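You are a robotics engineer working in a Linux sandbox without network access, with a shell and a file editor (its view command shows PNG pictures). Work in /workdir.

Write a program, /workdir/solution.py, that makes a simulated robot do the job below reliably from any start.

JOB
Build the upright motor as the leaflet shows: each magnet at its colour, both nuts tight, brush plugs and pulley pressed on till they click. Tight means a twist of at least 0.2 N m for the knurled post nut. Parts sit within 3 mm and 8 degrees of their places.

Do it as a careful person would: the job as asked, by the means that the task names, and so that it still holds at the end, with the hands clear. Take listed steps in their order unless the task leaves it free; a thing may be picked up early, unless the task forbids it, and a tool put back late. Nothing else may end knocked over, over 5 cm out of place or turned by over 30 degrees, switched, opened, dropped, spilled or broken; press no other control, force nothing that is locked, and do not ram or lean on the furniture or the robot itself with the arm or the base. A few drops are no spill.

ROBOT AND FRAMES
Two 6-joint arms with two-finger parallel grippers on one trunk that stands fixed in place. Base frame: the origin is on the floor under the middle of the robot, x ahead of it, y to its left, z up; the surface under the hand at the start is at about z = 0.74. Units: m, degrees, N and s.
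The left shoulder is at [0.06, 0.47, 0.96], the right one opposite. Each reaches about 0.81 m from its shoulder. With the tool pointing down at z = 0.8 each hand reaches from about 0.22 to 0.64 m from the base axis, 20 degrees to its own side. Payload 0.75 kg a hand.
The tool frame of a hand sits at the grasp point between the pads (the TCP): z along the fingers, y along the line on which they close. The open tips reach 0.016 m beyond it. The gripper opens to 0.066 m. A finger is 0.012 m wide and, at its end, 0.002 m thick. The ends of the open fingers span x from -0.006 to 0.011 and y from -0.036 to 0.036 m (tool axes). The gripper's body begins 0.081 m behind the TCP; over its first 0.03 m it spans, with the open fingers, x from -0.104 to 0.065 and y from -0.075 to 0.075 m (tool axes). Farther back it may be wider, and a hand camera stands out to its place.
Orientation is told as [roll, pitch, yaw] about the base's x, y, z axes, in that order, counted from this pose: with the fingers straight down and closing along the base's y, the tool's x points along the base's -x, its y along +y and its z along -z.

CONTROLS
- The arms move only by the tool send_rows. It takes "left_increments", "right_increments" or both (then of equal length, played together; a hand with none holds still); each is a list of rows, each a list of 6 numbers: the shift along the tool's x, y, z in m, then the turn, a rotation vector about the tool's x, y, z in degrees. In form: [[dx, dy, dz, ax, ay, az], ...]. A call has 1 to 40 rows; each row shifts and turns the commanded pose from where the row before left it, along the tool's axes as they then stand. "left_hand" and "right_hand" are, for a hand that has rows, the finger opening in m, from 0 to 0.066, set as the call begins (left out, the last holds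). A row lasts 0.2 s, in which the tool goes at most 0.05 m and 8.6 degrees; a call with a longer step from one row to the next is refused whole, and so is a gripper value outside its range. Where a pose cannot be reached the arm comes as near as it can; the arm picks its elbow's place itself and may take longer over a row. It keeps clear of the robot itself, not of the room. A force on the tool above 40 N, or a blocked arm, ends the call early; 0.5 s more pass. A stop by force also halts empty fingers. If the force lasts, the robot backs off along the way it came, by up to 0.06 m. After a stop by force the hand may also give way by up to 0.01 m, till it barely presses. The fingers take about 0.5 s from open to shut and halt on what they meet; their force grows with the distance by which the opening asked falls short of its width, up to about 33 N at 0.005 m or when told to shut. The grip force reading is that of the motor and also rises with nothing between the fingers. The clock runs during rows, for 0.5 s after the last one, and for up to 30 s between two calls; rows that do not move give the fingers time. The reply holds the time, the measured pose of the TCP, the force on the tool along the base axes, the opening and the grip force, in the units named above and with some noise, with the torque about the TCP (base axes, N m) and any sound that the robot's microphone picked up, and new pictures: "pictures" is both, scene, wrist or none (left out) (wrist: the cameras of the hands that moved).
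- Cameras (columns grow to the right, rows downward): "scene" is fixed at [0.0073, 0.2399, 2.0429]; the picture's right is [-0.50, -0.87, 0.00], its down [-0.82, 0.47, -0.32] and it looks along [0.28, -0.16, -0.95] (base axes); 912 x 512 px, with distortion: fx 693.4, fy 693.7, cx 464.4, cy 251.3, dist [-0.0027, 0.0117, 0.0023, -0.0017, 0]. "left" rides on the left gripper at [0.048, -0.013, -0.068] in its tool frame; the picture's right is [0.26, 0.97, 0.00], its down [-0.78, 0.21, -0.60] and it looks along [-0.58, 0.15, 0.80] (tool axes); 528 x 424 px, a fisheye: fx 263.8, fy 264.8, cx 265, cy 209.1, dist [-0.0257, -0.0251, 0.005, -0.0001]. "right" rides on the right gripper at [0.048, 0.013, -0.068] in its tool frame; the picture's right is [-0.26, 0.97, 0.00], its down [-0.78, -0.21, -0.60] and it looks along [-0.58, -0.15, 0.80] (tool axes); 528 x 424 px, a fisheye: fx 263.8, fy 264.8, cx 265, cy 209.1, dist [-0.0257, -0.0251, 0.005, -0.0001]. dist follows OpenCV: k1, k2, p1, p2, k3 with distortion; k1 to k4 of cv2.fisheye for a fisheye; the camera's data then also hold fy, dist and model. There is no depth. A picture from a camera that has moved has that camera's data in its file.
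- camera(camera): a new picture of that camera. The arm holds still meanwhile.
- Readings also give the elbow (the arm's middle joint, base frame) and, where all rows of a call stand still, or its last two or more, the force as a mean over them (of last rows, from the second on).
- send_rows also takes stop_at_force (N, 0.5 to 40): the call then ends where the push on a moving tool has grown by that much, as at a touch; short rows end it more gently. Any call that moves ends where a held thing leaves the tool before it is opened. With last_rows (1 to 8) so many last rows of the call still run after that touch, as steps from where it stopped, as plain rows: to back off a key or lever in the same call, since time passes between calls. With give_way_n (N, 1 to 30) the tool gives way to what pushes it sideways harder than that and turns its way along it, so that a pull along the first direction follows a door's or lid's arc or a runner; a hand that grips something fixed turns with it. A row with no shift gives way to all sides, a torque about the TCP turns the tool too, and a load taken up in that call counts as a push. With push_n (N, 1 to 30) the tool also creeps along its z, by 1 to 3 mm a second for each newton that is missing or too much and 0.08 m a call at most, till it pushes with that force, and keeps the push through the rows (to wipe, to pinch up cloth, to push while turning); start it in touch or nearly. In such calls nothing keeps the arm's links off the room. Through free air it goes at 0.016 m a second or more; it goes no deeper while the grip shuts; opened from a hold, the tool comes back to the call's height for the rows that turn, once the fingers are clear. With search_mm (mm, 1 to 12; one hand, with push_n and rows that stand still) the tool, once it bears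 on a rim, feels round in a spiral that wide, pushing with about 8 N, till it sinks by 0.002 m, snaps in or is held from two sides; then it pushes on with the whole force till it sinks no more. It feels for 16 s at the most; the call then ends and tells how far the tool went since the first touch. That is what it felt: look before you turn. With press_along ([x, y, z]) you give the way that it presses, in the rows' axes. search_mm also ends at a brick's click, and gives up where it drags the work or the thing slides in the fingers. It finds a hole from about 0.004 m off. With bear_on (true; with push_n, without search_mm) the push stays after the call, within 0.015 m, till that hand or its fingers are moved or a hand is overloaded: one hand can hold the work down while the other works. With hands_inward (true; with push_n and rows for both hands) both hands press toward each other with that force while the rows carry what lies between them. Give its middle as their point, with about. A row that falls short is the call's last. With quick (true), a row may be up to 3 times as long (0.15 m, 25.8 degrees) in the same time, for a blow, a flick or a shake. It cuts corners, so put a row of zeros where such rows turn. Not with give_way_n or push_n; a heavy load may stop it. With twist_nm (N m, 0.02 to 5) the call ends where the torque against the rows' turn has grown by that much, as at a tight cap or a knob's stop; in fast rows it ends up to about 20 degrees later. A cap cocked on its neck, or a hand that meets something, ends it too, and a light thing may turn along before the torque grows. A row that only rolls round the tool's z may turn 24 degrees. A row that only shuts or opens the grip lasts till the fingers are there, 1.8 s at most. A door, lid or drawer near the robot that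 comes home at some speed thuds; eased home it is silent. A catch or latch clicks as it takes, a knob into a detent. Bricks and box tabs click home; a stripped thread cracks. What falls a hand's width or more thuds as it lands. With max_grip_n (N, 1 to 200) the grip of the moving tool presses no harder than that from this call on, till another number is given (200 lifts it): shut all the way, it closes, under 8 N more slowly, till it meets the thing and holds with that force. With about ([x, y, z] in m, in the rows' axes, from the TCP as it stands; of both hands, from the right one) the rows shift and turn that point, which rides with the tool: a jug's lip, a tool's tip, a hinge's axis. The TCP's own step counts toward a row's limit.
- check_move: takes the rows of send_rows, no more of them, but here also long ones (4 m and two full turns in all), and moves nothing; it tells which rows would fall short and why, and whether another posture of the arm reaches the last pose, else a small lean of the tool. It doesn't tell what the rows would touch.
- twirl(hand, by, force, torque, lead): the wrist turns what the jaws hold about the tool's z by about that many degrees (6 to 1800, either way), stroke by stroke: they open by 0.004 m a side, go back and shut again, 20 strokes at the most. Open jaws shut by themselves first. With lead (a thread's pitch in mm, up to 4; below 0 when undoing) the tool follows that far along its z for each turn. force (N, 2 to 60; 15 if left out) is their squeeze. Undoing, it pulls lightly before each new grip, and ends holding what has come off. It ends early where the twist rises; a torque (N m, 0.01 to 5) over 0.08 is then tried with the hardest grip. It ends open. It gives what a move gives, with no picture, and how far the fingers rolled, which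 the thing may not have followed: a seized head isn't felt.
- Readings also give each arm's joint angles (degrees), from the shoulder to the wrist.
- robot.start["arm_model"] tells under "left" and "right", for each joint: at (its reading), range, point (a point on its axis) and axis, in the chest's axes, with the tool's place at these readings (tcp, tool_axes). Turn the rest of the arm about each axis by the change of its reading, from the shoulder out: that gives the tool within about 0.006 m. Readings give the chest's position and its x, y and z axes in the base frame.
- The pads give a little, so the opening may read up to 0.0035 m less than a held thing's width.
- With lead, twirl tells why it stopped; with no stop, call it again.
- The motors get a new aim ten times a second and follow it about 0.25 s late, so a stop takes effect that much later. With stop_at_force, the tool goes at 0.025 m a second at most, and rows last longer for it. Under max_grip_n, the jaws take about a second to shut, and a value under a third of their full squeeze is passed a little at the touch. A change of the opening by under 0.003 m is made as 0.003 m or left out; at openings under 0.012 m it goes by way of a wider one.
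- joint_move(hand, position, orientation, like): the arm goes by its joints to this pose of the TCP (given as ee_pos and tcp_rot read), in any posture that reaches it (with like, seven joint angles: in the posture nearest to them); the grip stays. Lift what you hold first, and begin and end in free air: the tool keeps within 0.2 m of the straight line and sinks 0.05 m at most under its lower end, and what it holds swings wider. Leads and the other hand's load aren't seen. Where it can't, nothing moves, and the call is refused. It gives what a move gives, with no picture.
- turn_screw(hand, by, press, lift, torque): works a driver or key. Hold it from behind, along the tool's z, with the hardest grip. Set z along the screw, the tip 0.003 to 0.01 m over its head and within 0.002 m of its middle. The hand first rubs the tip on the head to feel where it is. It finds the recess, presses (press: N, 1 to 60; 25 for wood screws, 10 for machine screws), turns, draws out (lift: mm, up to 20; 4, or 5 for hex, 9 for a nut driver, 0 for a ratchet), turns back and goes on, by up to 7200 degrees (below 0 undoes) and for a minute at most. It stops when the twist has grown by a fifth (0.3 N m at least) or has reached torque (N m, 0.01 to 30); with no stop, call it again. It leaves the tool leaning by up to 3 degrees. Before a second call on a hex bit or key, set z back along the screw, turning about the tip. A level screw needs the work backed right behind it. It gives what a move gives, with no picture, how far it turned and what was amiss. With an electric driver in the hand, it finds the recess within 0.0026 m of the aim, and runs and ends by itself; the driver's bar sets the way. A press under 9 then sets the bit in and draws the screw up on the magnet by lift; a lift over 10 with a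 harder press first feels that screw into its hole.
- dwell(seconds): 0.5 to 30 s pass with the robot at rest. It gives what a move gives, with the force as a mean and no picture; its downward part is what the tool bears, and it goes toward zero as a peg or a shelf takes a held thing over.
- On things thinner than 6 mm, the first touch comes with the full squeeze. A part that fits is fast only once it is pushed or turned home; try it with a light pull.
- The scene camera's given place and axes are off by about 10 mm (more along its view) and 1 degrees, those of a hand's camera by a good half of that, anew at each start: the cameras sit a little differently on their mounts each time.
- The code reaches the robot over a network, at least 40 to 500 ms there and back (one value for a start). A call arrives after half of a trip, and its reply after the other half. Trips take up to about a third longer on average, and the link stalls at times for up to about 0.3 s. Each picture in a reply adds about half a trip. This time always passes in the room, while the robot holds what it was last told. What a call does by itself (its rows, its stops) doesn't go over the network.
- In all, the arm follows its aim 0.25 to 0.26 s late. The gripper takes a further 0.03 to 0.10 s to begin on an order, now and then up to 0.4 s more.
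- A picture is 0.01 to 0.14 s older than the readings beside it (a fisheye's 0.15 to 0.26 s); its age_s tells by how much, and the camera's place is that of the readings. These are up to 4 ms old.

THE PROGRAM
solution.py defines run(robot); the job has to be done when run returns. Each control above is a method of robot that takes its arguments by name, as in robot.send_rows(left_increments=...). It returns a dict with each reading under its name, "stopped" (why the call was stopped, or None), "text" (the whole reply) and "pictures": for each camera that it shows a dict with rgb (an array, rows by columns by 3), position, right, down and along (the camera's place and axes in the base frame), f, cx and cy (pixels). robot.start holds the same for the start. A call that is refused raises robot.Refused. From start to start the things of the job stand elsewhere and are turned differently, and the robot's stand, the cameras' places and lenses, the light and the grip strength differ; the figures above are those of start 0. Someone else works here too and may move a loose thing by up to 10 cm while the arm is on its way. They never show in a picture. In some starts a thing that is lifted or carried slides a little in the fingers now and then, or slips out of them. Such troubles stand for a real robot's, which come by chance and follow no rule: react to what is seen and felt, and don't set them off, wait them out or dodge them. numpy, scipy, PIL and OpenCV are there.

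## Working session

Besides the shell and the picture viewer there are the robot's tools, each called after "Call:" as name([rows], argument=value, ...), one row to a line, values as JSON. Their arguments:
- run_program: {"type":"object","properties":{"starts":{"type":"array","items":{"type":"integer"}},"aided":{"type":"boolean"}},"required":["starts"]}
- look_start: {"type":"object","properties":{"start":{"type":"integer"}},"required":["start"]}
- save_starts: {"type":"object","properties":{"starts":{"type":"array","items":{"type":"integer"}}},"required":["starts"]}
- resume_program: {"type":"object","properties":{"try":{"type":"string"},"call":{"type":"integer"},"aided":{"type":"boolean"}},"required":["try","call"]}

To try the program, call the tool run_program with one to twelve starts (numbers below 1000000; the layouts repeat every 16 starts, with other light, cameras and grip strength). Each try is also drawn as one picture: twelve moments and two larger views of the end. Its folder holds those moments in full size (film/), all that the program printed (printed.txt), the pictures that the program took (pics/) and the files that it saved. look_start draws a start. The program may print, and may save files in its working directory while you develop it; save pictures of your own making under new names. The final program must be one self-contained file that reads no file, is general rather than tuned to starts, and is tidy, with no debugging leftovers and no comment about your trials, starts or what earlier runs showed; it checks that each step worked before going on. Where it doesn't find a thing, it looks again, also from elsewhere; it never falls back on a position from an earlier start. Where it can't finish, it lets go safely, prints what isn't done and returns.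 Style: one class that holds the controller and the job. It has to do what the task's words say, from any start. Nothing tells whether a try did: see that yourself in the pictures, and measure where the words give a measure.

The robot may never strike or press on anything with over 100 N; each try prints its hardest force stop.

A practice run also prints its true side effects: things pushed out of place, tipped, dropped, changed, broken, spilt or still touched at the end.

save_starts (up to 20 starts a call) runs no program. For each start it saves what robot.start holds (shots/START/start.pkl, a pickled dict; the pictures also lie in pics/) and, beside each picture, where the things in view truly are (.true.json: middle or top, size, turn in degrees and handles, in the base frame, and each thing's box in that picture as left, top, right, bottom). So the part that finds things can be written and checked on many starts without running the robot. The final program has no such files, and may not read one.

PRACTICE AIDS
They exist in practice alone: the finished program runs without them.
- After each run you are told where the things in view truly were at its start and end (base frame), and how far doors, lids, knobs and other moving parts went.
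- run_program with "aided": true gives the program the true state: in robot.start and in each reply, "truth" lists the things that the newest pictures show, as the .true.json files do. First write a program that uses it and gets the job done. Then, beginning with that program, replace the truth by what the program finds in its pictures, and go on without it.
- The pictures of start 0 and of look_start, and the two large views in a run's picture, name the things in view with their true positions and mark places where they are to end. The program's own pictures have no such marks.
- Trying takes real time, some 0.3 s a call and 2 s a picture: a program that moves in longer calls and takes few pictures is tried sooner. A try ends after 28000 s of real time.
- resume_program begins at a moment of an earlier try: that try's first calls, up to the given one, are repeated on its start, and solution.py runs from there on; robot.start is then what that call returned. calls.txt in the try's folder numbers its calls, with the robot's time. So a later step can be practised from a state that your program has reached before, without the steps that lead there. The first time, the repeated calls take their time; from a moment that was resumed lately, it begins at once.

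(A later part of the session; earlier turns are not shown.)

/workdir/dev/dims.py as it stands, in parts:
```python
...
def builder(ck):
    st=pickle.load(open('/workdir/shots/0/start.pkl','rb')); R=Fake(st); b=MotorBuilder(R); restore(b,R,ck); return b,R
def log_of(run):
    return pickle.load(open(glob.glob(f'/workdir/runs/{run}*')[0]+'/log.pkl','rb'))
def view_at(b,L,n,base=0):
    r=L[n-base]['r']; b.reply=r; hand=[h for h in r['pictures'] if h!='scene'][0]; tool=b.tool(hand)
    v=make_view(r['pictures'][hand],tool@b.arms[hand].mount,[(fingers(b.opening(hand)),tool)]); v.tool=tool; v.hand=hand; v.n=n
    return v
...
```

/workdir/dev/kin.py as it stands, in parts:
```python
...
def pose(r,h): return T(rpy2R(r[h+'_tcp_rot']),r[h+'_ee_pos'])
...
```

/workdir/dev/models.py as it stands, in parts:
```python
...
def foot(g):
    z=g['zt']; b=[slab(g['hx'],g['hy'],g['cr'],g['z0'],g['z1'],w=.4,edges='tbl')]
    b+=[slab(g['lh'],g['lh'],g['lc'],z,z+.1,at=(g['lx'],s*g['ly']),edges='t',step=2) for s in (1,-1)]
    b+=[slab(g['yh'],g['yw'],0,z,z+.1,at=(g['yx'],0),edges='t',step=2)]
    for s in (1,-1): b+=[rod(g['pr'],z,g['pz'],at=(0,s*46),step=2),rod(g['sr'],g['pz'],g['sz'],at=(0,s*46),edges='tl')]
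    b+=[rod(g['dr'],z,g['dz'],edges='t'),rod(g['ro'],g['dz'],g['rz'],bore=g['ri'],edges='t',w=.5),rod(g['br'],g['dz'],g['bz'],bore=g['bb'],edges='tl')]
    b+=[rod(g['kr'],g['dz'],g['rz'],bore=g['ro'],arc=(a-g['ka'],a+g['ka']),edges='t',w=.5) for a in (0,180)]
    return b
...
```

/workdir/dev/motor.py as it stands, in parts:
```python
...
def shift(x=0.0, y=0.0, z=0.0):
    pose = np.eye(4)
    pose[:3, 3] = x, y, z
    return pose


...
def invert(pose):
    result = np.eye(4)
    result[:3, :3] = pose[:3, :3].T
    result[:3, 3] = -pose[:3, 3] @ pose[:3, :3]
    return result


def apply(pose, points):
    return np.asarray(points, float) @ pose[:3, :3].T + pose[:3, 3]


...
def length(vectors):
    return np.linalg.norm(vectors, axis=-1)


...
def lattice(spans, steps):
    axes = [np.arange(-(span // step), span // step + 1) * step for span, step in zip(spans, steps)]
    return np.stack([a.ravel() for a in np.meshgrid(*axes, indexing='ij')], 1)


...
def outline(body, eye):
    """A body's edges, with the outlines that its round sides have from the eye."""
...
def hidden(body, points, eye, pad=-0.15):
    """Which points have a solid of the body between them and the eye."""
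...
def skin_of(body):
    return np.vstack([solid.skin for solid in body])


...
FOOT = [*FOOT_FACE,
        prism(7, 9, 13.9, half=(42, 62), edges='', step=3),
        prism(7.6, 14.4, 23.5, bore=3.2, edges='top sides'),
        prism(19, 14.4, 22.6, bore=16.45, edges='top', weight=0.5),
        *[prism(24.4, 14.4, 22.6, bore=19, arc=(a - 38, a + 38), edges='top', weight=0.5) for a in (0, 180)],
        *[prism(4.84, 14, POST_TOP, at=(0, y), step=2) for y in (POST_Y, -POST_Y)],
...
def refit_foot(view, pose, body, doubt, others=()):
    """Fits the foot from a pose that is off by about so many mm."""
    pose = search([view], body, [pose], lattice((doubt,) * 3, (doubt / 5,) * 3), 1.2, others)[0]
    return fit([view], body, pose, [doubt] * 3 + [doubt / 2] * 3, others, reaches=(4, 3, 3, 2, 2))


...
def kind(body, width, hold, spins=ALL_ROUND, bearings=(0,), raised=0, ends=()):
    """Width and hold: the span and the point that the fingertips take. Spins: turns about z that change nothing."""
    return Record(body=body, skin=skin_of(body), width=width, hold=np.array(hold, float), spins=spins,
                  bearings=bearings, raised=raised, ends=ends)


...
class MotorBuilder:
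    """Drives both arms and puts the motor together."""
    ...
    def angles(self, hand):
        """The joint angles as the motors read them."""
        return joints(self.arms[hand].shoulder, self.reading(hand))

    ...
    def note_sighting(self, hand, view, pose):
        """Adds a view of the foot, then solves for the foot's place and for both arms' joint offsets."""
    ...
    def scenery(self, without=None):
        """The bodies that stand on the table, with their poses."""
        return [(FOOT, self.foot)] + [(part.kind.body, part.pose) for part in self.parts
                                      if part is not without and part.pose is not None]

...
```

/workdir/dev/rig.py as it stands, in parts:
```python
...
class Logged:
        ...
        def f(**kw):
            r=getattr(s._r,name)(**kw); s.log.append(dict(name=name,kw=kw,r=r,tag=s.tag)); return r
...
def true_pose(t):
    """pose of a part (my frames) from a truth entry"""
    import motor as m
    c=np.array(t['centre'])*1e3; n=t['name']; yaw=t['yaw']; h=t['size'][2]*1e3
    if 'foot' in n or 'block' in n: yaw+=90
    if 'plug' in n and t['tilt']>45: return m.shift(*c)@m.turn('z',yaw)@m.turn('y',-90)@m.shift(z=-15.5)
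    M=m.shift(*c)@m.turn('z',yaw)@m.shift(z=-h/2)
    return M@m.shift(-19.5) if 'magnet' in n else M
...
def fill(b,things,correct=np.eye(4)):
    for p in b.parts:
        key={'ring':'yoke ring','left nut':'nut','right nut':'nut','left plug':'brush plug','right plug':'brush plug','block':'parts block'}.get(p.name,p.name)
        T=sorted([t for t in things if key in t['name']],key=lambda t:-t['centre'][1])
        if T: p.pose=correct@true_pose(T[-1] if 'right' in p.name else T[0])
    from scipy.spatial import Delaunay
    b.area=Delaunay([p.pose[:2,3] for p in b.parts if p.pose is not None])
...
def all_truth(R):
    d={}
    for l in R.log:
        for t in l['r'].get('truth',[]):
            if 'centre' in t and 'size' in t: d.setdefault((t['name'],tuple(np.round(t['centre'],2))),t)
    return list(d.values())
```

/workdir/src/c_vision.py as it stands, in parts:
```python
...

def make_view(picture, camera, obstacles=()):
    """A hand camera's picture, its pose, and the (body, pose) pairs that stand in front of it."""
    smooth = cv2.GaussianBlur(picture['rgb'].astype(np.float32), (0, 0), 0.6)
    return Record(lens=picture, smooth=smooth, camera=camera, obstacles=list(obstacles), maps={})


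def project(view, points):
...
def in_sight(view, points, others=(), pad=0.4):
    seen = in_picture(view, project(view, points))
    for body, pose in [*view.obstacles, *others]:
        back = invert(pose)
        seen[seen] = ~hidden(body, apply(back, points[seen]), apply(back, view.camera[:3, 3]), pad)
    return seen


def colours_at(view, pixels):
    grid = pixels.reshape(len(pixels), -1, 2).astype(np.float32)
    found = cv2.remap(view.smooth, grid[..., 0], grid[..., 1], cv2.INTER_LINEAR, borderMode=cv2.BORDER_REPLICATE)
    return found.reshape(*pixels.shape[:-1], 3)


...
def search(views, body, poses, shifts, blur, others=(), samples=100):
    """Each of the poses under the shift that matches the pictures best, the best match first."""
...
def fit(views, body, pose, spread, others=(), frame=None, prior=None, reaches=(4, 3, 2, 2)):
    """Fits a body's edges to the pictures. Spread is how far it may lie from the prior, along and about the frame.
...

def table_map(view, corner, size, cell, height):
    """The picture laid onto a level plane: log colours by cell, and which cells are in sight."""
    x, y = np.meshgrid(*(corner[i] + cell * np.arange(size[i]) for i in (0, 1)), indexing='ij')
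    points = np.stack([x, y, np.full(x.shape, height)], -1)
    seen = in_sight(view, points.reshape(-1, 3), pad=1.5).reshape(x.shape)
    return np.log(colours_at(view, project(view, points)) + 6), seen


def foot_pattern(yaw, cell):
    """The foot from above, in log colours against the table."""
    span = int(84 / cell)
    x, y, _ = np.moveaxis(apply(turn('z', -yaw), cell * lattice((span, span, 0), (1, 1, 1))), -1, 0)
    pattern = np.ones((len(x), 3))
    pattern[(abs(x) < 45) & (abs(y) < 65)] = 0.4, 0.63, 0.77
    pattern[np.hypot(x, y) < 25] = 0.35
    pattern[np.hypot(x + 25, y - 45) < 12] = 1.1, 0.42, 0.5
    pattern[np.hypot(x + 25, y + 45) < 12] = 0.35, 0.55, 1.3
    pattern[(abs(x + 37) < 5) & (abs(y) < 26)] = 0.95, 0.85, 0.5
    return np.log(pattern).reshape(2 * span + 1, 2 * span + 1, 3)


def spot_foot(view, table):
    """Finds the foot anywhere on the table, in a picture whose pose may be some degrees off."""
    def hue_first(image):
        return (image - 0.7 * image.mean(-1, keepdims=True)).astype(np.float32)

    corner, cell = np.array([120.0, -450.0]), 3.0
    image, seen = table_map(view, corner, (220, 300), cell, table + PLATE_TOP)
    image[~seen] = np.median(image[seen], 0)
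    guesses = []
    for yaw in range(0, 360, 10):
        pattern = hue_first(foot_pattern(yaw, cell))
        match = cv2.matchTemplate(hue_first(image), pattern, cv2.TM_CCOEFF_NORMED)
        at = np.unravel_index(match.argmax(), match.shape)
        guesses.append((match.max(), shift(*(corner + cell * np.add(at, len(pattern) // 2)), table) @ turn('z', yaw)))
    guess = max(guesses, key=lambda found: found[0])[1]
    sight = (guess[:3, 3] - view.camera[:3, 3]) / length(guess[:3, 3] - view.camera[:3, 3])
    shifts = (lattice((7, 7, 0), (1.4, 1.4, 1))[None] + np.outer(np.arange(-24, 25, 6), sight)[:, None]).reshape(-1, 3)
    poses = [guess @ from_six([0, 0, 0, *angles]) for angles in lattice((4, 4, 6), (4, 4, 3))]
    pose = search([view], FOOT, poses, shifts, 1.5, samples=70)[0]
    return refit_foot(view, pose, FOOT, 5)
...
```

```bash
cd /workdir; python3 - <<'E'
p='src/c_vision.py'; s=open(p).read()
old=s[s.index("def table_map("):s.index("def foot_pattern")]
new='''def table_map(view, corner, size, cell, height):
    """The picture laid onto a level plane: log colours by cell, and which cells are in sight."""
    x, y = np.meshgrid(*(corner[i] + cell * np.arange(size[i]) for i in (0, 1)), indexing='ij')
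    points = np.stack([x, y, np.full(x.shape, height)], -1)
    coarse = points[1::3, 1::3]
    seen = in_sight(view, coarse.reshape(-1, 3), pad=1.5).reshape(coarse.shape[:2]).astype(np.float32)
    return np.log(colours_at(view, project(view, points)) + 6), cv2.resize(seen, x.shape[::-1]) > 0.99


def edge_plan(views, corner, size, height):
    """The pictures' edges laid onto a level plane and averaged, as complex numbers with twice their direction."""
    total, count = 0, 0.3
    for view in views:
        image, seen = table_map(view, corner, size, CELL, height)
        slopes = cv2.Sobel(image, cv2.CV_32F, 0, 1, scale=1 / 8) + 1j * cv2.Sobel(image, cv2.CV_32F, 1, 0, scale=1 / 8)
        edges, eye = (slopes ** 2).sum(-1), view.camera[:3, 3] - [*corner, height]
        squares = np.add.outer(*((CELL * np.arange(size[i]) - eye[i]) ** 2 for i in (0, 1))) + eye[2] ** 2
        weight = (seen * (250 ** 2 / squares) ** 2).astype(np.float32)
        total, count = total + weight * edges / (np.abs(edges) + 0.1 ** 2), count + weight
    return np.pad(total / count, MARGIN)


def match_on_plan(plan_at, body, pose):
    """How well a body's edges, seen from above, match the plans when it is shifted to each of their cells."""
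    eye = apply(invert(pose), [0, 0, 1e4])
    edges = outline(body, eye)
    edges = edges[~hidden(body, edges[:, :3], eye)]
    ways = edges[:, 3:6] @ pose[:2, :3].T @ [1, 1j]
    level = np.flatnonzero(np.abs(ways) > 0.7)
    level, total = level[::len(level) // 60 + 1], 0
    for (x, y, z), way in zip(apply(pose, edges[level, :3]), ways[level]):
        plan, (i, j) = plan_at(2 * round(z / 2)), np.round([x / CELL, y / CELL]).astype(int) + MARGIN
        total = total - (plan[i:i - 2 * MARGIN, j:j - 2 * MARGIN] * np.complex64(way.conjugate() ** 2)).real
    return total / len(level)


def tint(view, body, pose, others=()):
    """A body's colour against the table around it, in logs; None where too little of it is in sight."""
    skin, eye = skin_of(body), apply(invert(pose), view.camera[:3, 3])
    middle = skin.mean(0)
    points = apply(pose, skin + (middle - skin) / length(middle - skin)[:, None] * 0.9)
    points = points[in_sight(view, points, others) & ~hidden(body, skin, eye)]
    around = apply(pose, middle) * [1, 1, 0] + lattice((100, 100, 0), (10, 10, 1)) + [0, 0, apply(pose, skin)[:, 2].min()]
    around = around[in_sight(view, around, others)]
    if min(len(points), len(around)) > 12:
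        return np.subtract(*(np.median(np.log(colours_at(view, project(view, p)) + 6), 0) for p in (points, around)))
    return None


'''
s=s.replace(old,new).replace("def make_view(","CELL, MARGIN = 1.5, 48\n\n\ndef make_view(",1)
open(p,'w').write(s)
E
./build; cat > dev/surv.py <<'E'
from dims import *
import sys
def load(run):
    L=log_of(run); b,R=builder(glob.glob(f'/workdir/runs/{run}*')[0]+'/ck_cal.pkl'); R.log=L
    V=[view_at(b,L,n) for n,l in enumerate(L) if l['tag']=='survey' and l['r'].get('pictures')]
    fresh=MotorBuilder(R); b.parts=fresh.parts; b.armature=fresh.armature
    T=all_truth(R); fill(b,T,b.foot@invert(true_pose([t for t in T if 'foot' in t['name']][0])))
    return b,V
RUNS=['027_start%d'%n for n in (19,25,28,30,34,39,45,58)]+['026_start0','026_start6']
E
cat > /tmp/t1.py <<'E'
from surv import *
D={}
for run in RUNS:
    b,V=load(run)
    for p in b.parts:
        if p.pose is None: print(run,p.name,'no truth'); continue
        W=sorted([v for v in V if in_sight(v,apply(p.pose,p.kind.skin),b.scenery(p)).mean()>.7],key=lambda v:length(v.camera[:3,3]-p.pose[:3,3]))[:4]
        P=search(W,p.kind.body,[p.pose],lattice((3,3,0),(.5,.5,1)),1.0)[0]; f=fit(W,p.kind.body,P,[2,2,.5,.05,.05,3],frame=shift(*P[:3,3]))
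        t=np.median([x for v in W if (x:=tint(v,p.kind.body,f.pose,b.scenery(p))) is not None],0)
        D.setdefault(p.name.replace('left ','').replace('right ',''),[]).append([t.mean(),t[0]-t[1],t[2]-t[1],f.support,len(W),length((f.pose-p.pose)[:2,3])])
for k,v in D.items(): v=np.array(v); print(k.ljust(12),'mean',v.mean(0),'min',v.min(0),'max',v.max(0))
E
time ./py /tmp/t1.py
```

```text
ring         mean [-0.45  0.01 -0.02  0.6   4.    1.53] min [-0.54 -0.01 -0.03  0.32  4.    0.59] max [-0.4   0.03  0.    0.73  4.    4.35]
red magnet   mean [-0.65  0.51 -0.03  0.68  3.9   1.18] min [-0.9  -0.   -0.07  0.01  3.    0.21] max [-0.07  0.7   0.01  0.86  4.    2.75]
blue magnet  mean [-0.6  -0.17  0.35  0.72  4.    1.06] min [-0.84 -0.24  0.17  0.25  4.    0.3 ] max [-0.3  -0.14  0.51  0.86  4.    3.21]
armature     mean [-0.49  0.08 -0.03  0.63  4.    1.16] min [-0.61 -0.23 -0.12  0.15  4.    0.32] max [-0.33  0.19  0.14  0.81  4.    3.72]
collar       mean [ 0.15 -0.04  0.08  0.76  3.9   1.25] min [-0.07 -0.07 -0.    0.12  3.    0.32] max [0.32 0.   0.12 0.93 4.   3.93]
bridge       mean [-0.62  0.37 -0.05  0.81  4.    2.25] min [-0.68  0.26 -0.09  0.68  4.    0.55] max [-0.57  0.43 -0.    0.89  4.    6.91]
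nut          mean [ 0.06 -0.02 -0.08  0.72  4.    1.38] min [-0.21 -0.09 -0.34  0.19  4.    0.19] max [0.34 0.07 0.12 0.9  4.   6.92]
plug         mean [-0.77  0.01  0.01  0.69  4.    1.34] min [-1.   -0.02 -0.25  0.09  4.    0.16] max [0.1  0.16 0.07 0.89 4.   4.3 ]
pulley       mean [-0.13  0.09 -0.49  0.61  4.    1.37] min [-0.25 -0.01 -0.88  0.08  4.    0.3 ] max [0.05 0.16 0.   0.82 4.   4.  ]
block        mean [-0.12  0.11 -0.18  0.71  4.    0.7 ] min [-0.24  0.07 -0.22  0.64  4.    0.32] max [-0.06  0.13 -0.11  0.74  4.    1.96]
real	0m20.299s
user	0m19.479s
sys	0m0.632s
```

```bash
cd /workdir; cat > /tmp/t2.py <<'E'
from surv import *
for run in RUNS:
    b,V=load(run); out=[]
    for v in V:
        f=refit_foot(v,b.foot,FOOT,8); out.append(f"{f.support:.2f}/{length((f.pose-b.foot)[:3,3]):.1f}" if f.seen>80 else '-')
    print(run[4:],b.foot[:3,3],b.arms['left'].offsets,b.arms['right'].offsets,len(b.sightings)); print('   ',' '.join(out))
E
./py /tmp/t2.py
```

```text
start19 [458.63  56.95 739.26] [-0.06  0.05  0.07 -0.62 -3.28  0.32] [-0.52  0.34 -0.44  0.52 -0.66 -3.45] 10
    0.85/0.6 0.84/0.6 0.80/0.2 0.83/0.4 0.84/0.1 0.80/0.8 0.81/1.0 0.81/1.5 0.81/1.7 - - 0.82/0.5 0.80/0.7 0.83/0.5 0.87/0.3 0.83/0.2 0.84/0.8 0.83/1.5 0.85/0.8 0.83/2.5 - -
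start25 [445.33 -92.44 738.97] [-1.04  0.14  0.4   1.88 -0.87  1.22] [-0.98 -0.05  0.27  1.62  1.79 -4.24] 10
    0.85/0.2 0.84/0.3 0.85/0.1 0.87/0.4 0.86/0.3 0.87/0.8 0.83/1.4 0.85/1.1 0.81/1.2 - 0.85/3.0 0.88/0.6 0.85/0.3 0.85/0.4 0.86/0.5 0.84/0.7 0.84/2.4 0.84/0.7 0.84/2.1 0.82/5.1 0.88/0.7 -
start28 [456.63 -39.09 739.63] [ 0.33 -0.25  0.25 -0.53 -1.47 -1.55] [ 0.18 -0.05 -0.06  0.55 -2.16  0.85] 10
    0.78/1.2 0.84/0.7 0.79/0.7 0.80/0.8 0.82/0.1 0.82/0.3 0.82/1.2 0.79/1.0 0.79/1.8 - - 0.85/1.1 0.81/0.4 0.85/0.6 0.84/0.4 0.85/0.1 0.85/1.8 0.84/0.8 0.84/1.8 0.78/1.5 0.85/6.5 -
start30 [402.12 -85.66 739.5 ] [-0.41  0.23  0.14  2.78  0.21 -1.37] [ 0.22  0.16  0.04  0.66 -1.8  -1.92] 10
    - - 0.86/0.2 0.84/0.3 0.80/0.7 0.84/0.6 0.83/0.3 0.85/1.5 0.85/1.2 0.82/1.3 0.79/1.9 - 0.84/2.8 0.86/0.5 0.83/0.4 0.84/0.5 0.85/0.4 0.84/0.3 0.82/2.0 0.83/0.8 0.82/1.7 0.81/3.0 - -
start34 [451.98 111.72 738.87] [-1.57  0.37 -0.12  4.12 -0.96  5.81] [ 0.73  0.71 -0.41 -1.92 -0.92 -2.76] 10
    0.84/0.4 0.84/0.2 0.82/0.5 0.85/0.2 0.85/0.4 0.84/1.6 0.85/1.2 0.84/1.7 0.85/3.6 - - 0.80/0.8 0.80/0.5 0.84/0.6 0.84/0.8 0.81/0.3 0.80/1.5 0.73/0.8 0.78/1.4 0.77/1.6 - 0.78/4.3
start39 [393.94 -93.23 740.26] [-0.61 -0.43  0.68  0.07 -0.35 -3.28] [-0.46 -0.51  0.31  1.28  2.04  0.15] 10
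    0.84/0.5 0.80/0.6 0.74/0.6 0.79/0.6 0.80/0.6 0.77/1.7 0.78/0.4 0.75/0.9 0.75/1.5 - 0.77/1.5 0.84/0.7 0.82/0.4 0.85/0.9 0.84/0.7 0.84/0.5 0.79/3.3 0.82/1.2 0.83/1.2 0.79/2.3 0.84/2.6 -
start45 [500.55 114.92 738.95] [-1.85  0.54 -0.33  6.45  0.2  -0.81] [ 0.11  0.12 -0.28  1.24 -1.09 -3.39] 10
    0.84/0.5 0.83/0.2 0.79/0.3 0.81/0.2 0.82/0.6 0.77/1.8 0.83/0.9 0.82/1.5 - 0.79/1.9 - 0.82/0.2 0.86/0.8 0.85/0.6 0.85/0.3 0.80/0.5 0.85/1.8 0.79/2.8 0.82/2.9 0.80/3.1 - 0.84/2.9
start58 [401.39   8.13 739.37] [ 0.41  0.01  0.15 -1.71 -1.04  1.57] [-1.2  -0.34  0.62  2.52 -0.11 -2.44] 10
    0.85/0.3 0.85/0.5 0.80/0.4 0.83/0.3 0.85/0.3 0.86/0.6 0.83/0.8 0.84/0.5 0.80/1.8 - - 0.85/0.4 0.81/0.7 0.85/0.5 0.86/0.2 0.85/0.4 0.83/0.5 0.85/0.7 0.84/0.7 0.81/2.6 - -
start0 [393.79  59.34 740.94] [ 0.9  -0.66  0.45 -2.7   1.76  0.36] [-1.29 -0.54  0.2   3.59  2.18 -3.07] 10
    0.83/0.6 0.85/0.4 0.79/0.3 0.84/0.5 0.83/0.3 0.81/1.2 0.82/0.8 0.79/2.1 0.77/0.7 0.82/1.6 0.82/0.7 0.84/0.8 0.85/0.3 0.84/1.1 0.85/1.5 0.84/0.6 0.78/3.5 0.84/3.1
start6 [395.1    8.53 739.42] [ 1.03 -0.34  0.49 -3.16  1.04 -1.84] [ 0.78  0.01  0.34 -1.99  0.51 -1.44] 10
    0.84/0.6 0.84/0.8 0.80/0.4 0.83/0.8 0.85/0.2 0.82/1.4 0.82/1.1 0.78/2.0 0.76/2.4 0.83/1.0 0.80/0.6 0.84/0.5 0.84/0.7 0.84/0.2 0.83/0.7 0.82/0.6 0.80/2.1 0.77/2.0
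```

```bash
cd /workdir; cat > dev/surv.py <<'E'
from dims import *
import sys
def load(run,more=True):
    L=log_of(run); b,R=builder(glob.glob(f'/workdir/runs/{run}*')[0]+'/ck_cal.pkl'); R.log=L
    N=[n for n,l in enumerate(L) if l['tag']=='survey' and l['r'].get('pictures')]
    for n in N*more:
        v=view_at(b,L,n)
        if not any(h==v.hand and np.allclose(q,b.angles(h)) for h,q,_ in b.sightings):
            f=refit_foot(v,b.foot,FOOT,8)
            if f.support>.7 and f.seen>100: b.note_sighting(v.hand,v,f.pose)
    V=[view_at(b,L,n) for n in N]
    fresh=MotorBuilder(R); b.parts=fresh.parts; b.armature=fresh.armature
    T=all_truth(R); fill(b,T,b.foot@invert(true_pose([t for t in T if 'foot' in t['name']][0])))
    return b,V
RUNS=['027_start%d'%n for n in (19,25,28,30,34,39,45,58)]+['026_start0','026_start6']
E
./py /tmp/t2.py; sed -i 's/lattice((3,3,0),(.5,.5,1))/lattice((8,8,0),(.5,.5,1))/' /tmp/t1.py; ./py /tmp/t1.py
```

```text
start19 [459.32  57.24 740.45] [ 0.02  0.02 -0.11 -0.63 -3.11  0.17] [-0.6   0.5  -0.98  0.57 -0.24 -3.64] 18
    0.85/0.7 0.84/0.7 0.80/0.4 0.83/0.7 0.84/0.3 0.80/0.8 0.81/0.6 0.81/1.1 0.81/0.8 - - 0.82/0.7 0.80/0.4 0.83/0.4 0.87/0.6 0.83/0.4 0.84/0.3 0.83/1.6 0.85/0.1 0.83/1.9 - -
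start25 [445.82 -92.59 738.93] [-0.95  0.32  0.01  1.73 -0.56  1.12] [-1.02  0.03  0.23  1.61  1.69 -4.36] 19
    0.85/0.3 0.84/0.7 0.85/0.4 0.87/0.7 0.86/0.4 0.87/0.2 0.83/0.9 0.85/0.8 0.81/0.4 - 0.85/2.3 0.88/0.4 0.85/0.4 0.85/0.2 0.86/0.8 0.83/0.3 0.84/1.5 0.84/0.4 0.84/1.4 - 0.89/0.5 -
start28 [458.05 -38.31 740.25] [ 0.46 -0.22  0.02 -0.51 -1.25 -1.65] [ 0.16  0.22 -0.58  0.47 -1.99  0.79] 18
    0.78/1.4 0.84/0.6 0.79/0.8 0.79/1.9 0.82/0.4 0.82/0.4 0.82/0.9 0.79/0.9 0.80/1.3 - - 0.85/0.8 0.81/0.8 0.85/0.7 0.84/1.0 0.85/0.3 0.85/0.9 0.83/0.6 0.84/1.1 0.79/2.5 0.85/2.9 -
start30 [401.87 -85.5  739.44] [-0.26  0.16  0.22  2.55  0.23 -0.89] [ 0.29  0.16  0.13  0.69 -1.94 -1.57] 19
    - - 0.85/0.3 0.84/0.2 0.80/1.3 0.84/0.6 0.83/0.6 0.85/0.4 0.85/1.0 0.81/0.5 0.79/1.7 - 0.84/1.4 0.86/0.2 0.83/0.6 0.84/0.8 0.85/0.7 0.84/0.6 0.82/0.8 0.83/0.5 0.82/1.1 0.80/0.9 - -
start34 [452.75 111.79 737.35] [-1.38  0.62 -0.3   3.94 -0.9   6.32] [ 0.7   0.77 -0.23 -1.93 -1.23 -2.54] 18
    0.83/0.5 0.84/0.3 0.81/0.6 0.85/0.7 0.85/0.8 0.84/0.2 0.85/0.2 0.84/0.3 0.85/1.9 - - 0.80/0.8 0.80/0.6 0.84/0.8 0.84/0.8 0.81/0.6 0.80/1.1 0.73/0.7 0.78/1.4 0.77/2.0 - 0.78/3.3
start39 [396.72 -90.6  740.65] [-0.16 -0.54  0.75 -0.14 -0.22 -2.98] [-0.48  0.06 -0.58  1.23  2.25 -0.  ] 19
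    0.84/0.8 0.80/0.5 0.74/0.8 0.79/0.6 0.80/0.5 0.77/1.0 0.78/0.2 0.74/0.8 0.75/1.4 - 0.78/1.1 0.84/0.5 0.82/0.7 0.85/0.6 0.85/1.3 0.84/0.3 0.79/1.3 0.82/0.5 0.83/0.7 0.79/2.4 0.83/2.6 -
start45 [500.49 116.13 737.41] [-1.82  0.58 -0.12  6.49  0.02 -1.27] [ 0.09  0.36 -0.38  1.38 -1.29 -3.97] 18
    0.84/0.6 0.83/0.3 0.79/0.6 0.81/0.2 0.82/0.3 0.77/0.4 0.83/0.3 0.81/0.2 - 0.79/0.7 - 0.82/0.3 0.86/0.7 0.85/0.5 0.85/0.5 0.80/0.7 0.85/0.6 0.79/2.7 0.82/1.4 0.79/0.2 - 0.83/0.8
start58 [401.55   8.48 739.8 ] [ 0.42 -0.11  0.26 -1.66 -1.07  1.37] [-1.18 -0.27  0.44  2.49 -0.03 -2.46] 18
    0.85/0.4 0.85/0.3 0.80/0.4 0.83/0.4 0.85/0.5 0.86/0.1 0.83/0.6 0.84/0.5 0.80/1.1 - - 0.85/0.3 0.81/0.8 0.85/0.6 0.86/0.5 0.85/0.3 0.83/0.2 0.85/0.8 0.84/0.5 0.81/1.8 - -
start0 [395.45  60.75 740.24] [ 1.17 -0.54  0.39 -2.73  1.75  0.71] [-1.25 -0.12 -0.33  3.45  2.16 -2.75] 18
    0.83/0.7 0.85/0.3 0.79/0.4 0.84/0.7 0.83/0.3 0.81/0.6 0.82/0.4 0.79/2.5 0.78/1.2 0.83/1.0 0.82/0.7 0.84/0.3 0.85/0.9 0.84/0.7 0.85/0.5 0.84/0.6 0.78/1.5 0.84/1.2
start6 [397.13   8.85 737.68] [ 1.34 -0.02  0.25 -3.31  0.99 -1.23] [ 0.65  0.33  0.11 -2.01  0.4  -1.22] 18
    0.84/0.7 0.84/0.5 0.80/0.8 0.83/1.4 0.85/0.2 0.82/0.5 0.82/0.9 0.79/0.8 0.75/2.6 0.83/1.1 0.80/0.7 0.84/0.5 0.84/0.7 0.84/0.5 0.82/0.5 0.82/0.3 0.80/0.7 0.78/0.6
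ring         mean [-0.45  0.   -0.01  0.61  4.    1.81] min [-0.53 -0.01 -0.03  0.34  4.    0.27] max [-0.39  0.03  0.01  0.74  4.    8.64]
red magnet   mean [-0.65  0.53 -0.03  0.72  3.9   1.1 ] min [-0.9  -0.   -0.08  0.01  3.    0.22] max [-0.07  0.76  0.    0.9   4.    4.15]
blue magnet  mean [-0.62 -0.17  0.37  0.74  4.    2.18] min [-0.82 -0.26  0.28  0.29  4.    0.4 ] max [-0.42 -0.13  0.5   0.88  4.    8.6 ]
armature     mean [-0.5   0.09 -0.04  0.65  4.    2.02] min [-0.61 -0.17 -0.13  0.16  4.    0.03] max [-0.34  0.2   0.16  0.82  4.    9.56]
collar       mean [ 0.17 -0.04  0.09  0.8   3.9   2.09] min [-0.19 -0.07 -0.08  0.17  3.    0.08] max [0.32 0.08 0.12 0.92 4.   8.87]
bridge       mean [-0.62  0.37 -0.05  0.85  4.    1.8 ] min [-0.68  0.26 -0.08  0.74  4.    0.39] max [-0.56  0.44 -0.01  0.95  4.    6.19]
nut          mean [ 0.06 -0.03 -0.08  0.75  4.    2.12] min [-0.22 -0.13 -0.37  0.19  4.    0.14] max [ 0.33  0.08  0.11  0.92  4.   10.89]
plug         mean [-0.76  0.01  0.01  0.73  4.    2.37] min [-0.99 -0.02 -0.23  0.14  4.    0.19] max [ 0.08  0.18  0.07  0.89  4.   11.64]
pulley       mean [-0.13  0.08 -0.52  0.67  4.    2.44] min [-0.24 -0.01 -0.9   0.11  4.    0.37] max [ 0.03  0.15  0.01  0.83  4.   11.25]
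block        mean [-0.12  0.11 -0.18  0.71  4.    0.49] min [-0.24  0.07 -0.21  0.65  4.    0.21] max [-0.06  0.13 -0.13  0.78  4.    1.34]
```

```bash
cd /workdir; sed -i 's/R.log=L$/R.log=[l for l in L if l["tag"]=="survey" or l["name"]=="start"]/' dev/surv.py; ./py /tmp/t1.py
```

```text
ring         mean [-0.46  0.   -0.01  0.67  4.    0.57] min [-0.53 -0.01 -0.03  0.6   4.    0.27] max [-0.39  0.03  0.01  0.74  4.    1.03]
red magnet   mean [-0.76  0.61 -0.04  0.83  3.9   0.48] min [-1.11  0.47 -0.09  0.71  3.    0.22] max [-0.54  0.97 -0.    0.9   4.    0.74]
blue magnet  mean [-0.67 -0.16  0.37  0.83  4.    0.68] min [-0.92 -0.2   0.28  0.76  4.    0.4 ] max [-0.42 -0.13  0.5   0.88  4.    0.96]
armature     mean [-0.52  0.15 -0.08  0.77  4.    0.6 ] min [-0.61  0.09 -0.13  0.68  4.    0.03] max [-0.47  0.2  -0.04  0.82  4.    1.26]
collar       mean [ 0.2  -0.05  0.11  0.87  3.9   0.54] min [ 0.11 -0.07  0.08  0.79  3.    0.08] max [ 0.32 -0.03  0.12  0.92  4.    0.9 ]
bridge       mean [-0.62  0.36 -0.05  0.87  4.    0.73] min [-0.67  0.26 -0.08  0.76  4.    0.33] max [-0.56  0.42 -0.01  0.95  4.    1.33]
nut          mean [ 0.07 -0.01 -0.11  0.85  4.    0.5 ] min [-0.22 -0.08 -0.37  0.73  4.    0.14] max [0.25 0.08 0.11 0.92 4.   0.98]
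plug         mean [-0.87  0.01  0.01  0.81  4.    1.17] min [-0.99 -0.02 -0.23  0.31  4.    0.19] max [-0.4   0.18  0.07  0.91  4.   11.64]
pulley       mean [-0.14  0.1  -0.65  0.79  4.    0.69] min [-0.24  0.02 -0.9   0.72  4.    0.37] max [-0.06  0.15 -0.34  0.83  4.    1.68]
block        mean [-0.12  0.11 -0.18  0.71  4.    0.49] min [-0.24  0.07 -0.21  0.65  4.    0.21] max [-0.06  0.13 -0.13  0.78  4.    1.34]
```

```bash
cd /workdir; grep -v -E "calibrate|spot| foot sup|stroke|centred|placed| # (True|False)" runs/026_start6/debug.txt | cut -c1-170 | head -150
```

```text
checkpoint cal call 38
38 # ring ------
38 route ring [('l', np.float64(0.1)), ('l', np.float64(0.1))]
41 rest sup 0.77 n 268 [ 1.27 -0.67 -1.71  0.    0.   -0.  ]
43 rest sup 0.69 n 273 [ 0.31 -0.28 -0.39  0.    0.    0.  ]
47 unsettled [-1.88 -0.77 -0.56  0.04 -0.24  0.08]
47 at grasp [-2.17 -0.82 -0.83 -0.03 -0.35  0.38]
48 shut 56.6 33.5
50 held sup 0.76 n 277 [ 0.02 -0.36 -0.97  0.16  0.17  0.07]
56 held sup 0.82 n 277 [ 0.   -0.07 -0.01 -0.21  0.02 -0.  ]
57 held sup 0.84 n 277 [ 0.03 -0.02 -0.04  0.02  0.04 -0.01]
58 peck 22.83 [0. 0.] [ 0.35 -0.22 -2.88] [0.6, -0.9, 1.4]
59 lower 10.5 [ 0.59 -0.77  2.61] [1.9, -1.7, 6.6]
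62 # [('steel yok', [400.0, 10.0, 770.0], 150.0, 0)]
checkpoint ring call 62
62 # red magnet ------
62 route red magnet [('l', np.float64(0.1)), ('l', np.float64(1.9))]
65 rest sup 0.82 n 109 [ 1.83  0.19 -1.12 -0.    0.    0.12]
69 rest sup 0.84 n 119 [ 0.22 -0.48 -1.03 -0.   -0.    0.57]
70 at grasp [-0.14  0.7  -0.74 -0.22 -0.28 -0.14]
71 shut 35.3 33.0
73 held sup 0.92 n 106 [ 0.65  1.18 -0.66 -0.2  -0.4   0.31]
79 held sup 0.83 n 106 [ 0.38 -0.1  -0.85  0.27  0.34 -0.01]
80 held sup 0.84 n 106 [ 0.25 -0.07 -0.43 -0.03 -0.17  0.17]
81 peck 45.47 [0. 0.] [ 0.49 -1.47 -0.65] [0.7, -1.4, 2.3]
82 peck 45.47 [0.  0.6] [-1.13  0.68 -2.52] [-3.5, 4.5, 0.2]
83 lower 25.6 [-0.69  0.71  0.93] [-2.9, 2.2, 1.6]
84 peck 22.57 [0. 0.] [ 1.45 -2.89 -0.23] [3.6, -6.3, 9.0]
85 peck 22.57 [0. 0.] [ 0.11 -0.06 -2.41] [0.9, -1.7, 1.8]
86 lower 13.0 [ 0.51 -0.42  4.11] [-1.0, 1.6, 8.4]
89 # [('red magne', [400.0, 28.0, 776.0], 89.0, 0)]
checkpoint red magnet call 89
89 # blue magnet ------
89 route blue magnet [('l', np.float64(1.0)), ('l', np.float64(3.2))]
92 rest sup 0.85 n 149 [ 0.89 -0.06 -1.32  0.   -0.   -0.53]
94 rest sup 0.92 n 173 [-0.1   0.77 -0.24  0.   -0.    0.21]
95 at grasp [-0.46  0.48 -0.13  0.08 -0.01  0.12]
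96 shut 35.3 33.3
98 held sup 0.87 n 161 [-0.21  0.86 -0.56 -0.47 -0.54  0.08]
103 held sup 0.86 n 163 [-0.08  0.11  0.18  0.29  0.36 -0.04]
107 held sup 0.86 n 163 [-0.07  0.02  0.07 -0.01  0.13 -0.05]
108 peck 45.71 [0. 0.] [ 0.73 -1.24 -1.78] [-0.2, -1.1, 2.9]
109 peck 45.71 [-0.3  0.6] [-0.75  0.34 -3.92] [2.3, -1.4, 1.4]
110 lower 25.6 [ 0.19 -0.55  1.64] [0.5, -1.6, 2.4]
111 peck 22.81 [0. 0.] [-0.36  0.39 -1.46] [-3.1, 5.3, 7.5]
112 peck 22.81 [ 0.3 -0.6] [ 0.95 -0.58 -4.29] [1.2, -1.1, 1.2]
113 lower 13.0 [ 1.18 -1.09  3.62] [0.1, 0.3, 6.1]
116 # [('red magne', [400.0, 28.0, 776.0], 89.0, 0), ('blue magn', [400.0, -9.0, 776.0], -88.0, 0)]
checkpoint blue magnet call 116
116 # armature ------
116 route armature [('r', np.float64(0.1)), ('r', np.float64(0.4))]
120 rest sup 0.83 n 268 [-0.4  -0.21 -1.02  0.    0.    0.  ]
123 rest sup 0.78 n 291 [ 0.36  0.5  -0.68 -0.    0.    0.  ]
124 at grasp [-1.07  0.36 -0.83  0.2  -0.29 -0.38]
125 shut 35.0 33.1
127 held sup 0.81 n 328 [-0.28  0.42 -1.27  0.14  0.08 -0.09]
132 held sup 0.83 n 327 [ 0.04  0.02 -0.05 -0.06  0.24  0.26]
137 unsettled [ 1.05 -0.08  1.51  0.03  0.06  0.24]
138 held sup 0.82 n 327 [-0.02  0.01  0.    0.   -0.06  0.  ]
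139 peck 42.17 [0. 0.] [ 0.65  0.68 -2.48] [-0.2, 0.1, 0.7]
140 lower 26 [-0.59 -0.31  0.74] [0.9, -0.6, 1.1]
141 peck 23.17 [0. 0.] [-0.4  -0.4  -5.44] [0.7, -0.5, 0.7]
142 lower 11.4 [-0.31  0.31  3.06] [-2.1, -2.8, 5.4]
145 # [('copper ar', [400.0, 10.0, 804.0], -180.0, 0)]
145 shaft sup 0.80 n 311 [-0.25  0.1   0.11 -0.12  0.03  0.  ]
checkpoint armature call 145
145 # collar ------
145 route collar [('l', np.float64(0.3)), ('l', np.float64(2.0))]
150 rest sup 0.88 n 115 [ 1.06 -1.57 -1.03  0.   -0.   -0.  ]
152 rest sup 0.70 n 118 [ 1.42 -0.65 -1.08  0.    0.   -0.  ]
156 unsettled [-0.81 -0.39 -1.84 -0.15 -0.38  0.22]
156 at grasp [-1.27 -0.54 -1.58 -0.14 -0.68  0.19]
157 shut 13.7 33.0
159 held sup 0.33 n 78 [-2.   -2.88  3.24  0.05 13.05 -0.12]
165 unsettled [ 0.1  -1.2  -0.53  0.16  0.02  0.13]
166 held sup 0.42 n 85 [  2.93   2.54  -2.8   -0.85 -12.5   -0.17]
166 shaft sup 0.75 n 284 [-0.05  0.12 -0.17 -0.1  -0.17  0.  ]
169 held sup 0.45 n 73 [ 0.4   2.68 -3.68 -0.41 -4.14 -0.02]
169 shaft sup 0.73 n 278 [-0.    0.16 -0.09 -0.15 -0.29  0.  ]
170 peck 112.66 [0. 0.] [ 0.87 -0.87 -2.64] [0.8, -0.8, 4.7]
171 lower 102.5 [ 3.11 -3.23  7.34] [3.0, -5.0, 9.1]
172 peck 99.66 [0. 0.] [ 4.05 -6.23 10.37] [1.2, -1.4, 16.3]
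173 peck 99.66 [0. 0.] [ 0.68 -0.79  8.33] [0.4, 0.0, 15.3]
174 peck 99.66 [-0.3  0.3] [-2.39  4.63 -3.19] [1.8, -0.6, 10.3]
175 lower 63.4 [ 4.53 -7.04 18.73] [-0.5, 0.8, 3.9]
178 # [('white thr', [390.0, 15.0, 810.0], -176.0, 0)]
178 shaft sup 0.73 n 265 [ 0.07  0.19 -0.33  0.33  0.51  0.  ]
checkpoint collar call 178
178 # bridge ------
178 route bridge [('l', np.float64(0.2)), ('l', np.float64(0.3))]
180 rest sup 0.89 n 286 [ 0.86 -1.75 -0.01  0.    0.    0.1 ]
182 rest sup 0.85 n 288 [-0.21  0.08 -0.    0.    0.    0.01]
183 at grasp [-0.31 -0.72 -0.89  0.16 -0.04 -0.23]
184 shut 27.4 33.0
186 held sup 0.91 n 260 [-0.41  0.45 -0.06  0.28 -0.39 -0.12]
190 held sup 0.89 n 260 [-0.05  0.02  0.18  0.08 -0.21 -0.  ]
190 shaft sup 0.82 n 51 [-0.   -0.01  0.    0.37  0.07  0.  ]
191 held sup 0.90 n 260 [-0.01  0.   -0.   -0.04  0.02  0.01]
191 shaft sup 0.81 n 47 [-0.02 -0.    0.01  0.26  0.13 -0.  ]
192 peck 112.5 [0. 0.] [ 0.21 -1.03 -3.36] [0.7, -1.0, 2.4]
193 lower 102.5 [-0.23  0.38 -1.44] [1.5, -1.3, 2.0]
194 peck 99.5 [0. 0.] [ 0.17  0.09 -3.75] [1.5, -0.9, 2.1]
195 lower 95.0 [-0.17  0.45 -0.84] [-1.3, 3.0, 1.8]
196 peck 92.0 [0. 0.] [ 0.43 -0.48 -2.44] [1.8, -0.6, 2.8]
197 lower 72.0 [0.11 0.   2.65] [1.3, -1.8, 8.4]
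200 # [('brown bea', [400.0, 10.0, 819.0], -90.0, 0)]
checkpoint bridge call 200
200 # left nut ------
200 route left nut [('l', np.float64(0.1)), ('l', np.float64(0.0))]
202 rest sup 0.88 n 140 [-0.01  0.87 -0.42 -0.    0.   -0.  ]
205 rest sup 0.89 n 145 [ 1.04 -0.26 -1.06 -0.    0.    0.  ]
207 at grasp [ 0.4   0.98  0.59 -0.11 -0.14  0.13]
208 shut 23.2 32.6
210 held sup 0.76 n 127 [-0.36  1.03 -0.8  -0.85 -1.7  -0.04]
214 held sup 0.78 n 127 [ 0.26  0.06 -0.03 -0.43  1.2  -0.04]
219 held sup 0.80 n 128 [ 0.25 -0.   -0.24 -0.25  0.59  0.05]
220 peck 92.03 [0. 0.] [ 0.62  0.15 -3.43] [1.2, -1.1, 1.6]
221 lower 86 [0.4  0.12 1.38] [1.0, -2.4, 6.2]
224 # [('knurled p', [400.0, 56.0, 835.0], -150.0, 0)]
checkpoint left nut call 224
231 # q [-52.35  43.15  64.47   3.21  71.14   2.02]
292 # tighten 0 [('knurled p', [399.0, 57.0, 829.0], -146.0, 0), ('motor foo', [400.0, 11.0, 786.0], -90.0, 0)]
294 # loaded [-1.1, 1.7, 10.6] (0.127, -20.2) [-0.35 45.93 92.7 ]
296 # unloaded (0.009, 5.7)
299 # done [('knurled p', [399.0, 57.0, 829.0], -156.0, 0), ('motor foo', [400.0, 11.0, 786.0], -90.0, 0)]
checkpoint left nut tight call 300
300 # right nut ------
300 route right nut [('r', np.float64(0.0)), ('r', np.float64(0.2))]
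305 rest sup 0.92 n 139 [ 0.43  0.97 -0.32 -0.    0.   -0.  ]
307 rest sup 0.92 n 143 [ 0.28  0.31 -0.25 -0.    0.   -0.  ]
308 at grasp [-1.18  0.09 -0.44 -0.05 -0.56  0.08]
309 shut 23.2 32.8
311 held sup 0.71 n 129 [ 0.33 -0.39 -1.3   0.06  1.4   0.06]
315 held sup 0.89 n 125 [-0.98 -0.13  1.32  0.63 -2.04 -0.01]
317 held sup 0.88 n 125 [-0.17 -0.12  0.26  0.55 -0.01  0.  ]
318 peck 92.03 [0. 0.] [ 1.43 -0.02 -3.33] [0.4, 1.0, 2.4]
319 lower 86 [0.38 0.02 0.86] [1.8, 3.7, 7.7]
322 # [('knurled p', [399.0, 57.0, 829.0], -155.0, 0), ('knurled p', [400.0, -35.0, 835.0], -90.0, 0)]
checkpoint right nut call 322
329 # q [51.59 45.98 58.49  1.83 74.38  1.3 ]
410 # tighten 0 [('knurled p', [399.0, 56.0, 829.0], -156.0, 0), ('knurled p', [399.0, -36.0, 829.0], -5.0, 0), ('motor foo', [399.0, 10.0, 786.0], -90.0, 0)]
412 # loaded [-2.9, -2.7, 9.8] (0.117, -20.0) [  0.1  -45.75  92.93]
414 # unloaded (-0.054, -2.2)
417 # done [('knurled p', [399.0, 56.0, 829.0], -156.0, 0), ('knurled p', [399.0, -36.0, 829.0], -16.0, 0), ('motor foo', [399.0, 10.0, 786.0], -90.0, 0)]
checkpoint right nut tight call 418
418 # left plug ------
418 route left plug [('r', np.float64(3.9)), ('r', np.float64(4.4))]
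421 rest sup 0.83 n 109 [-1.36  0.25 -0.12  0.   -0.   -0.03]
423 rest sup 0.78 n 92 [-0.2   0.18 -1.06 -0.    0.    0.3 ]
425 stopped stopped in row 17 (right hand): the force on the tool passed its limit at 48 N (the readings are from after the stop); the commanded pose is now the measured 
```

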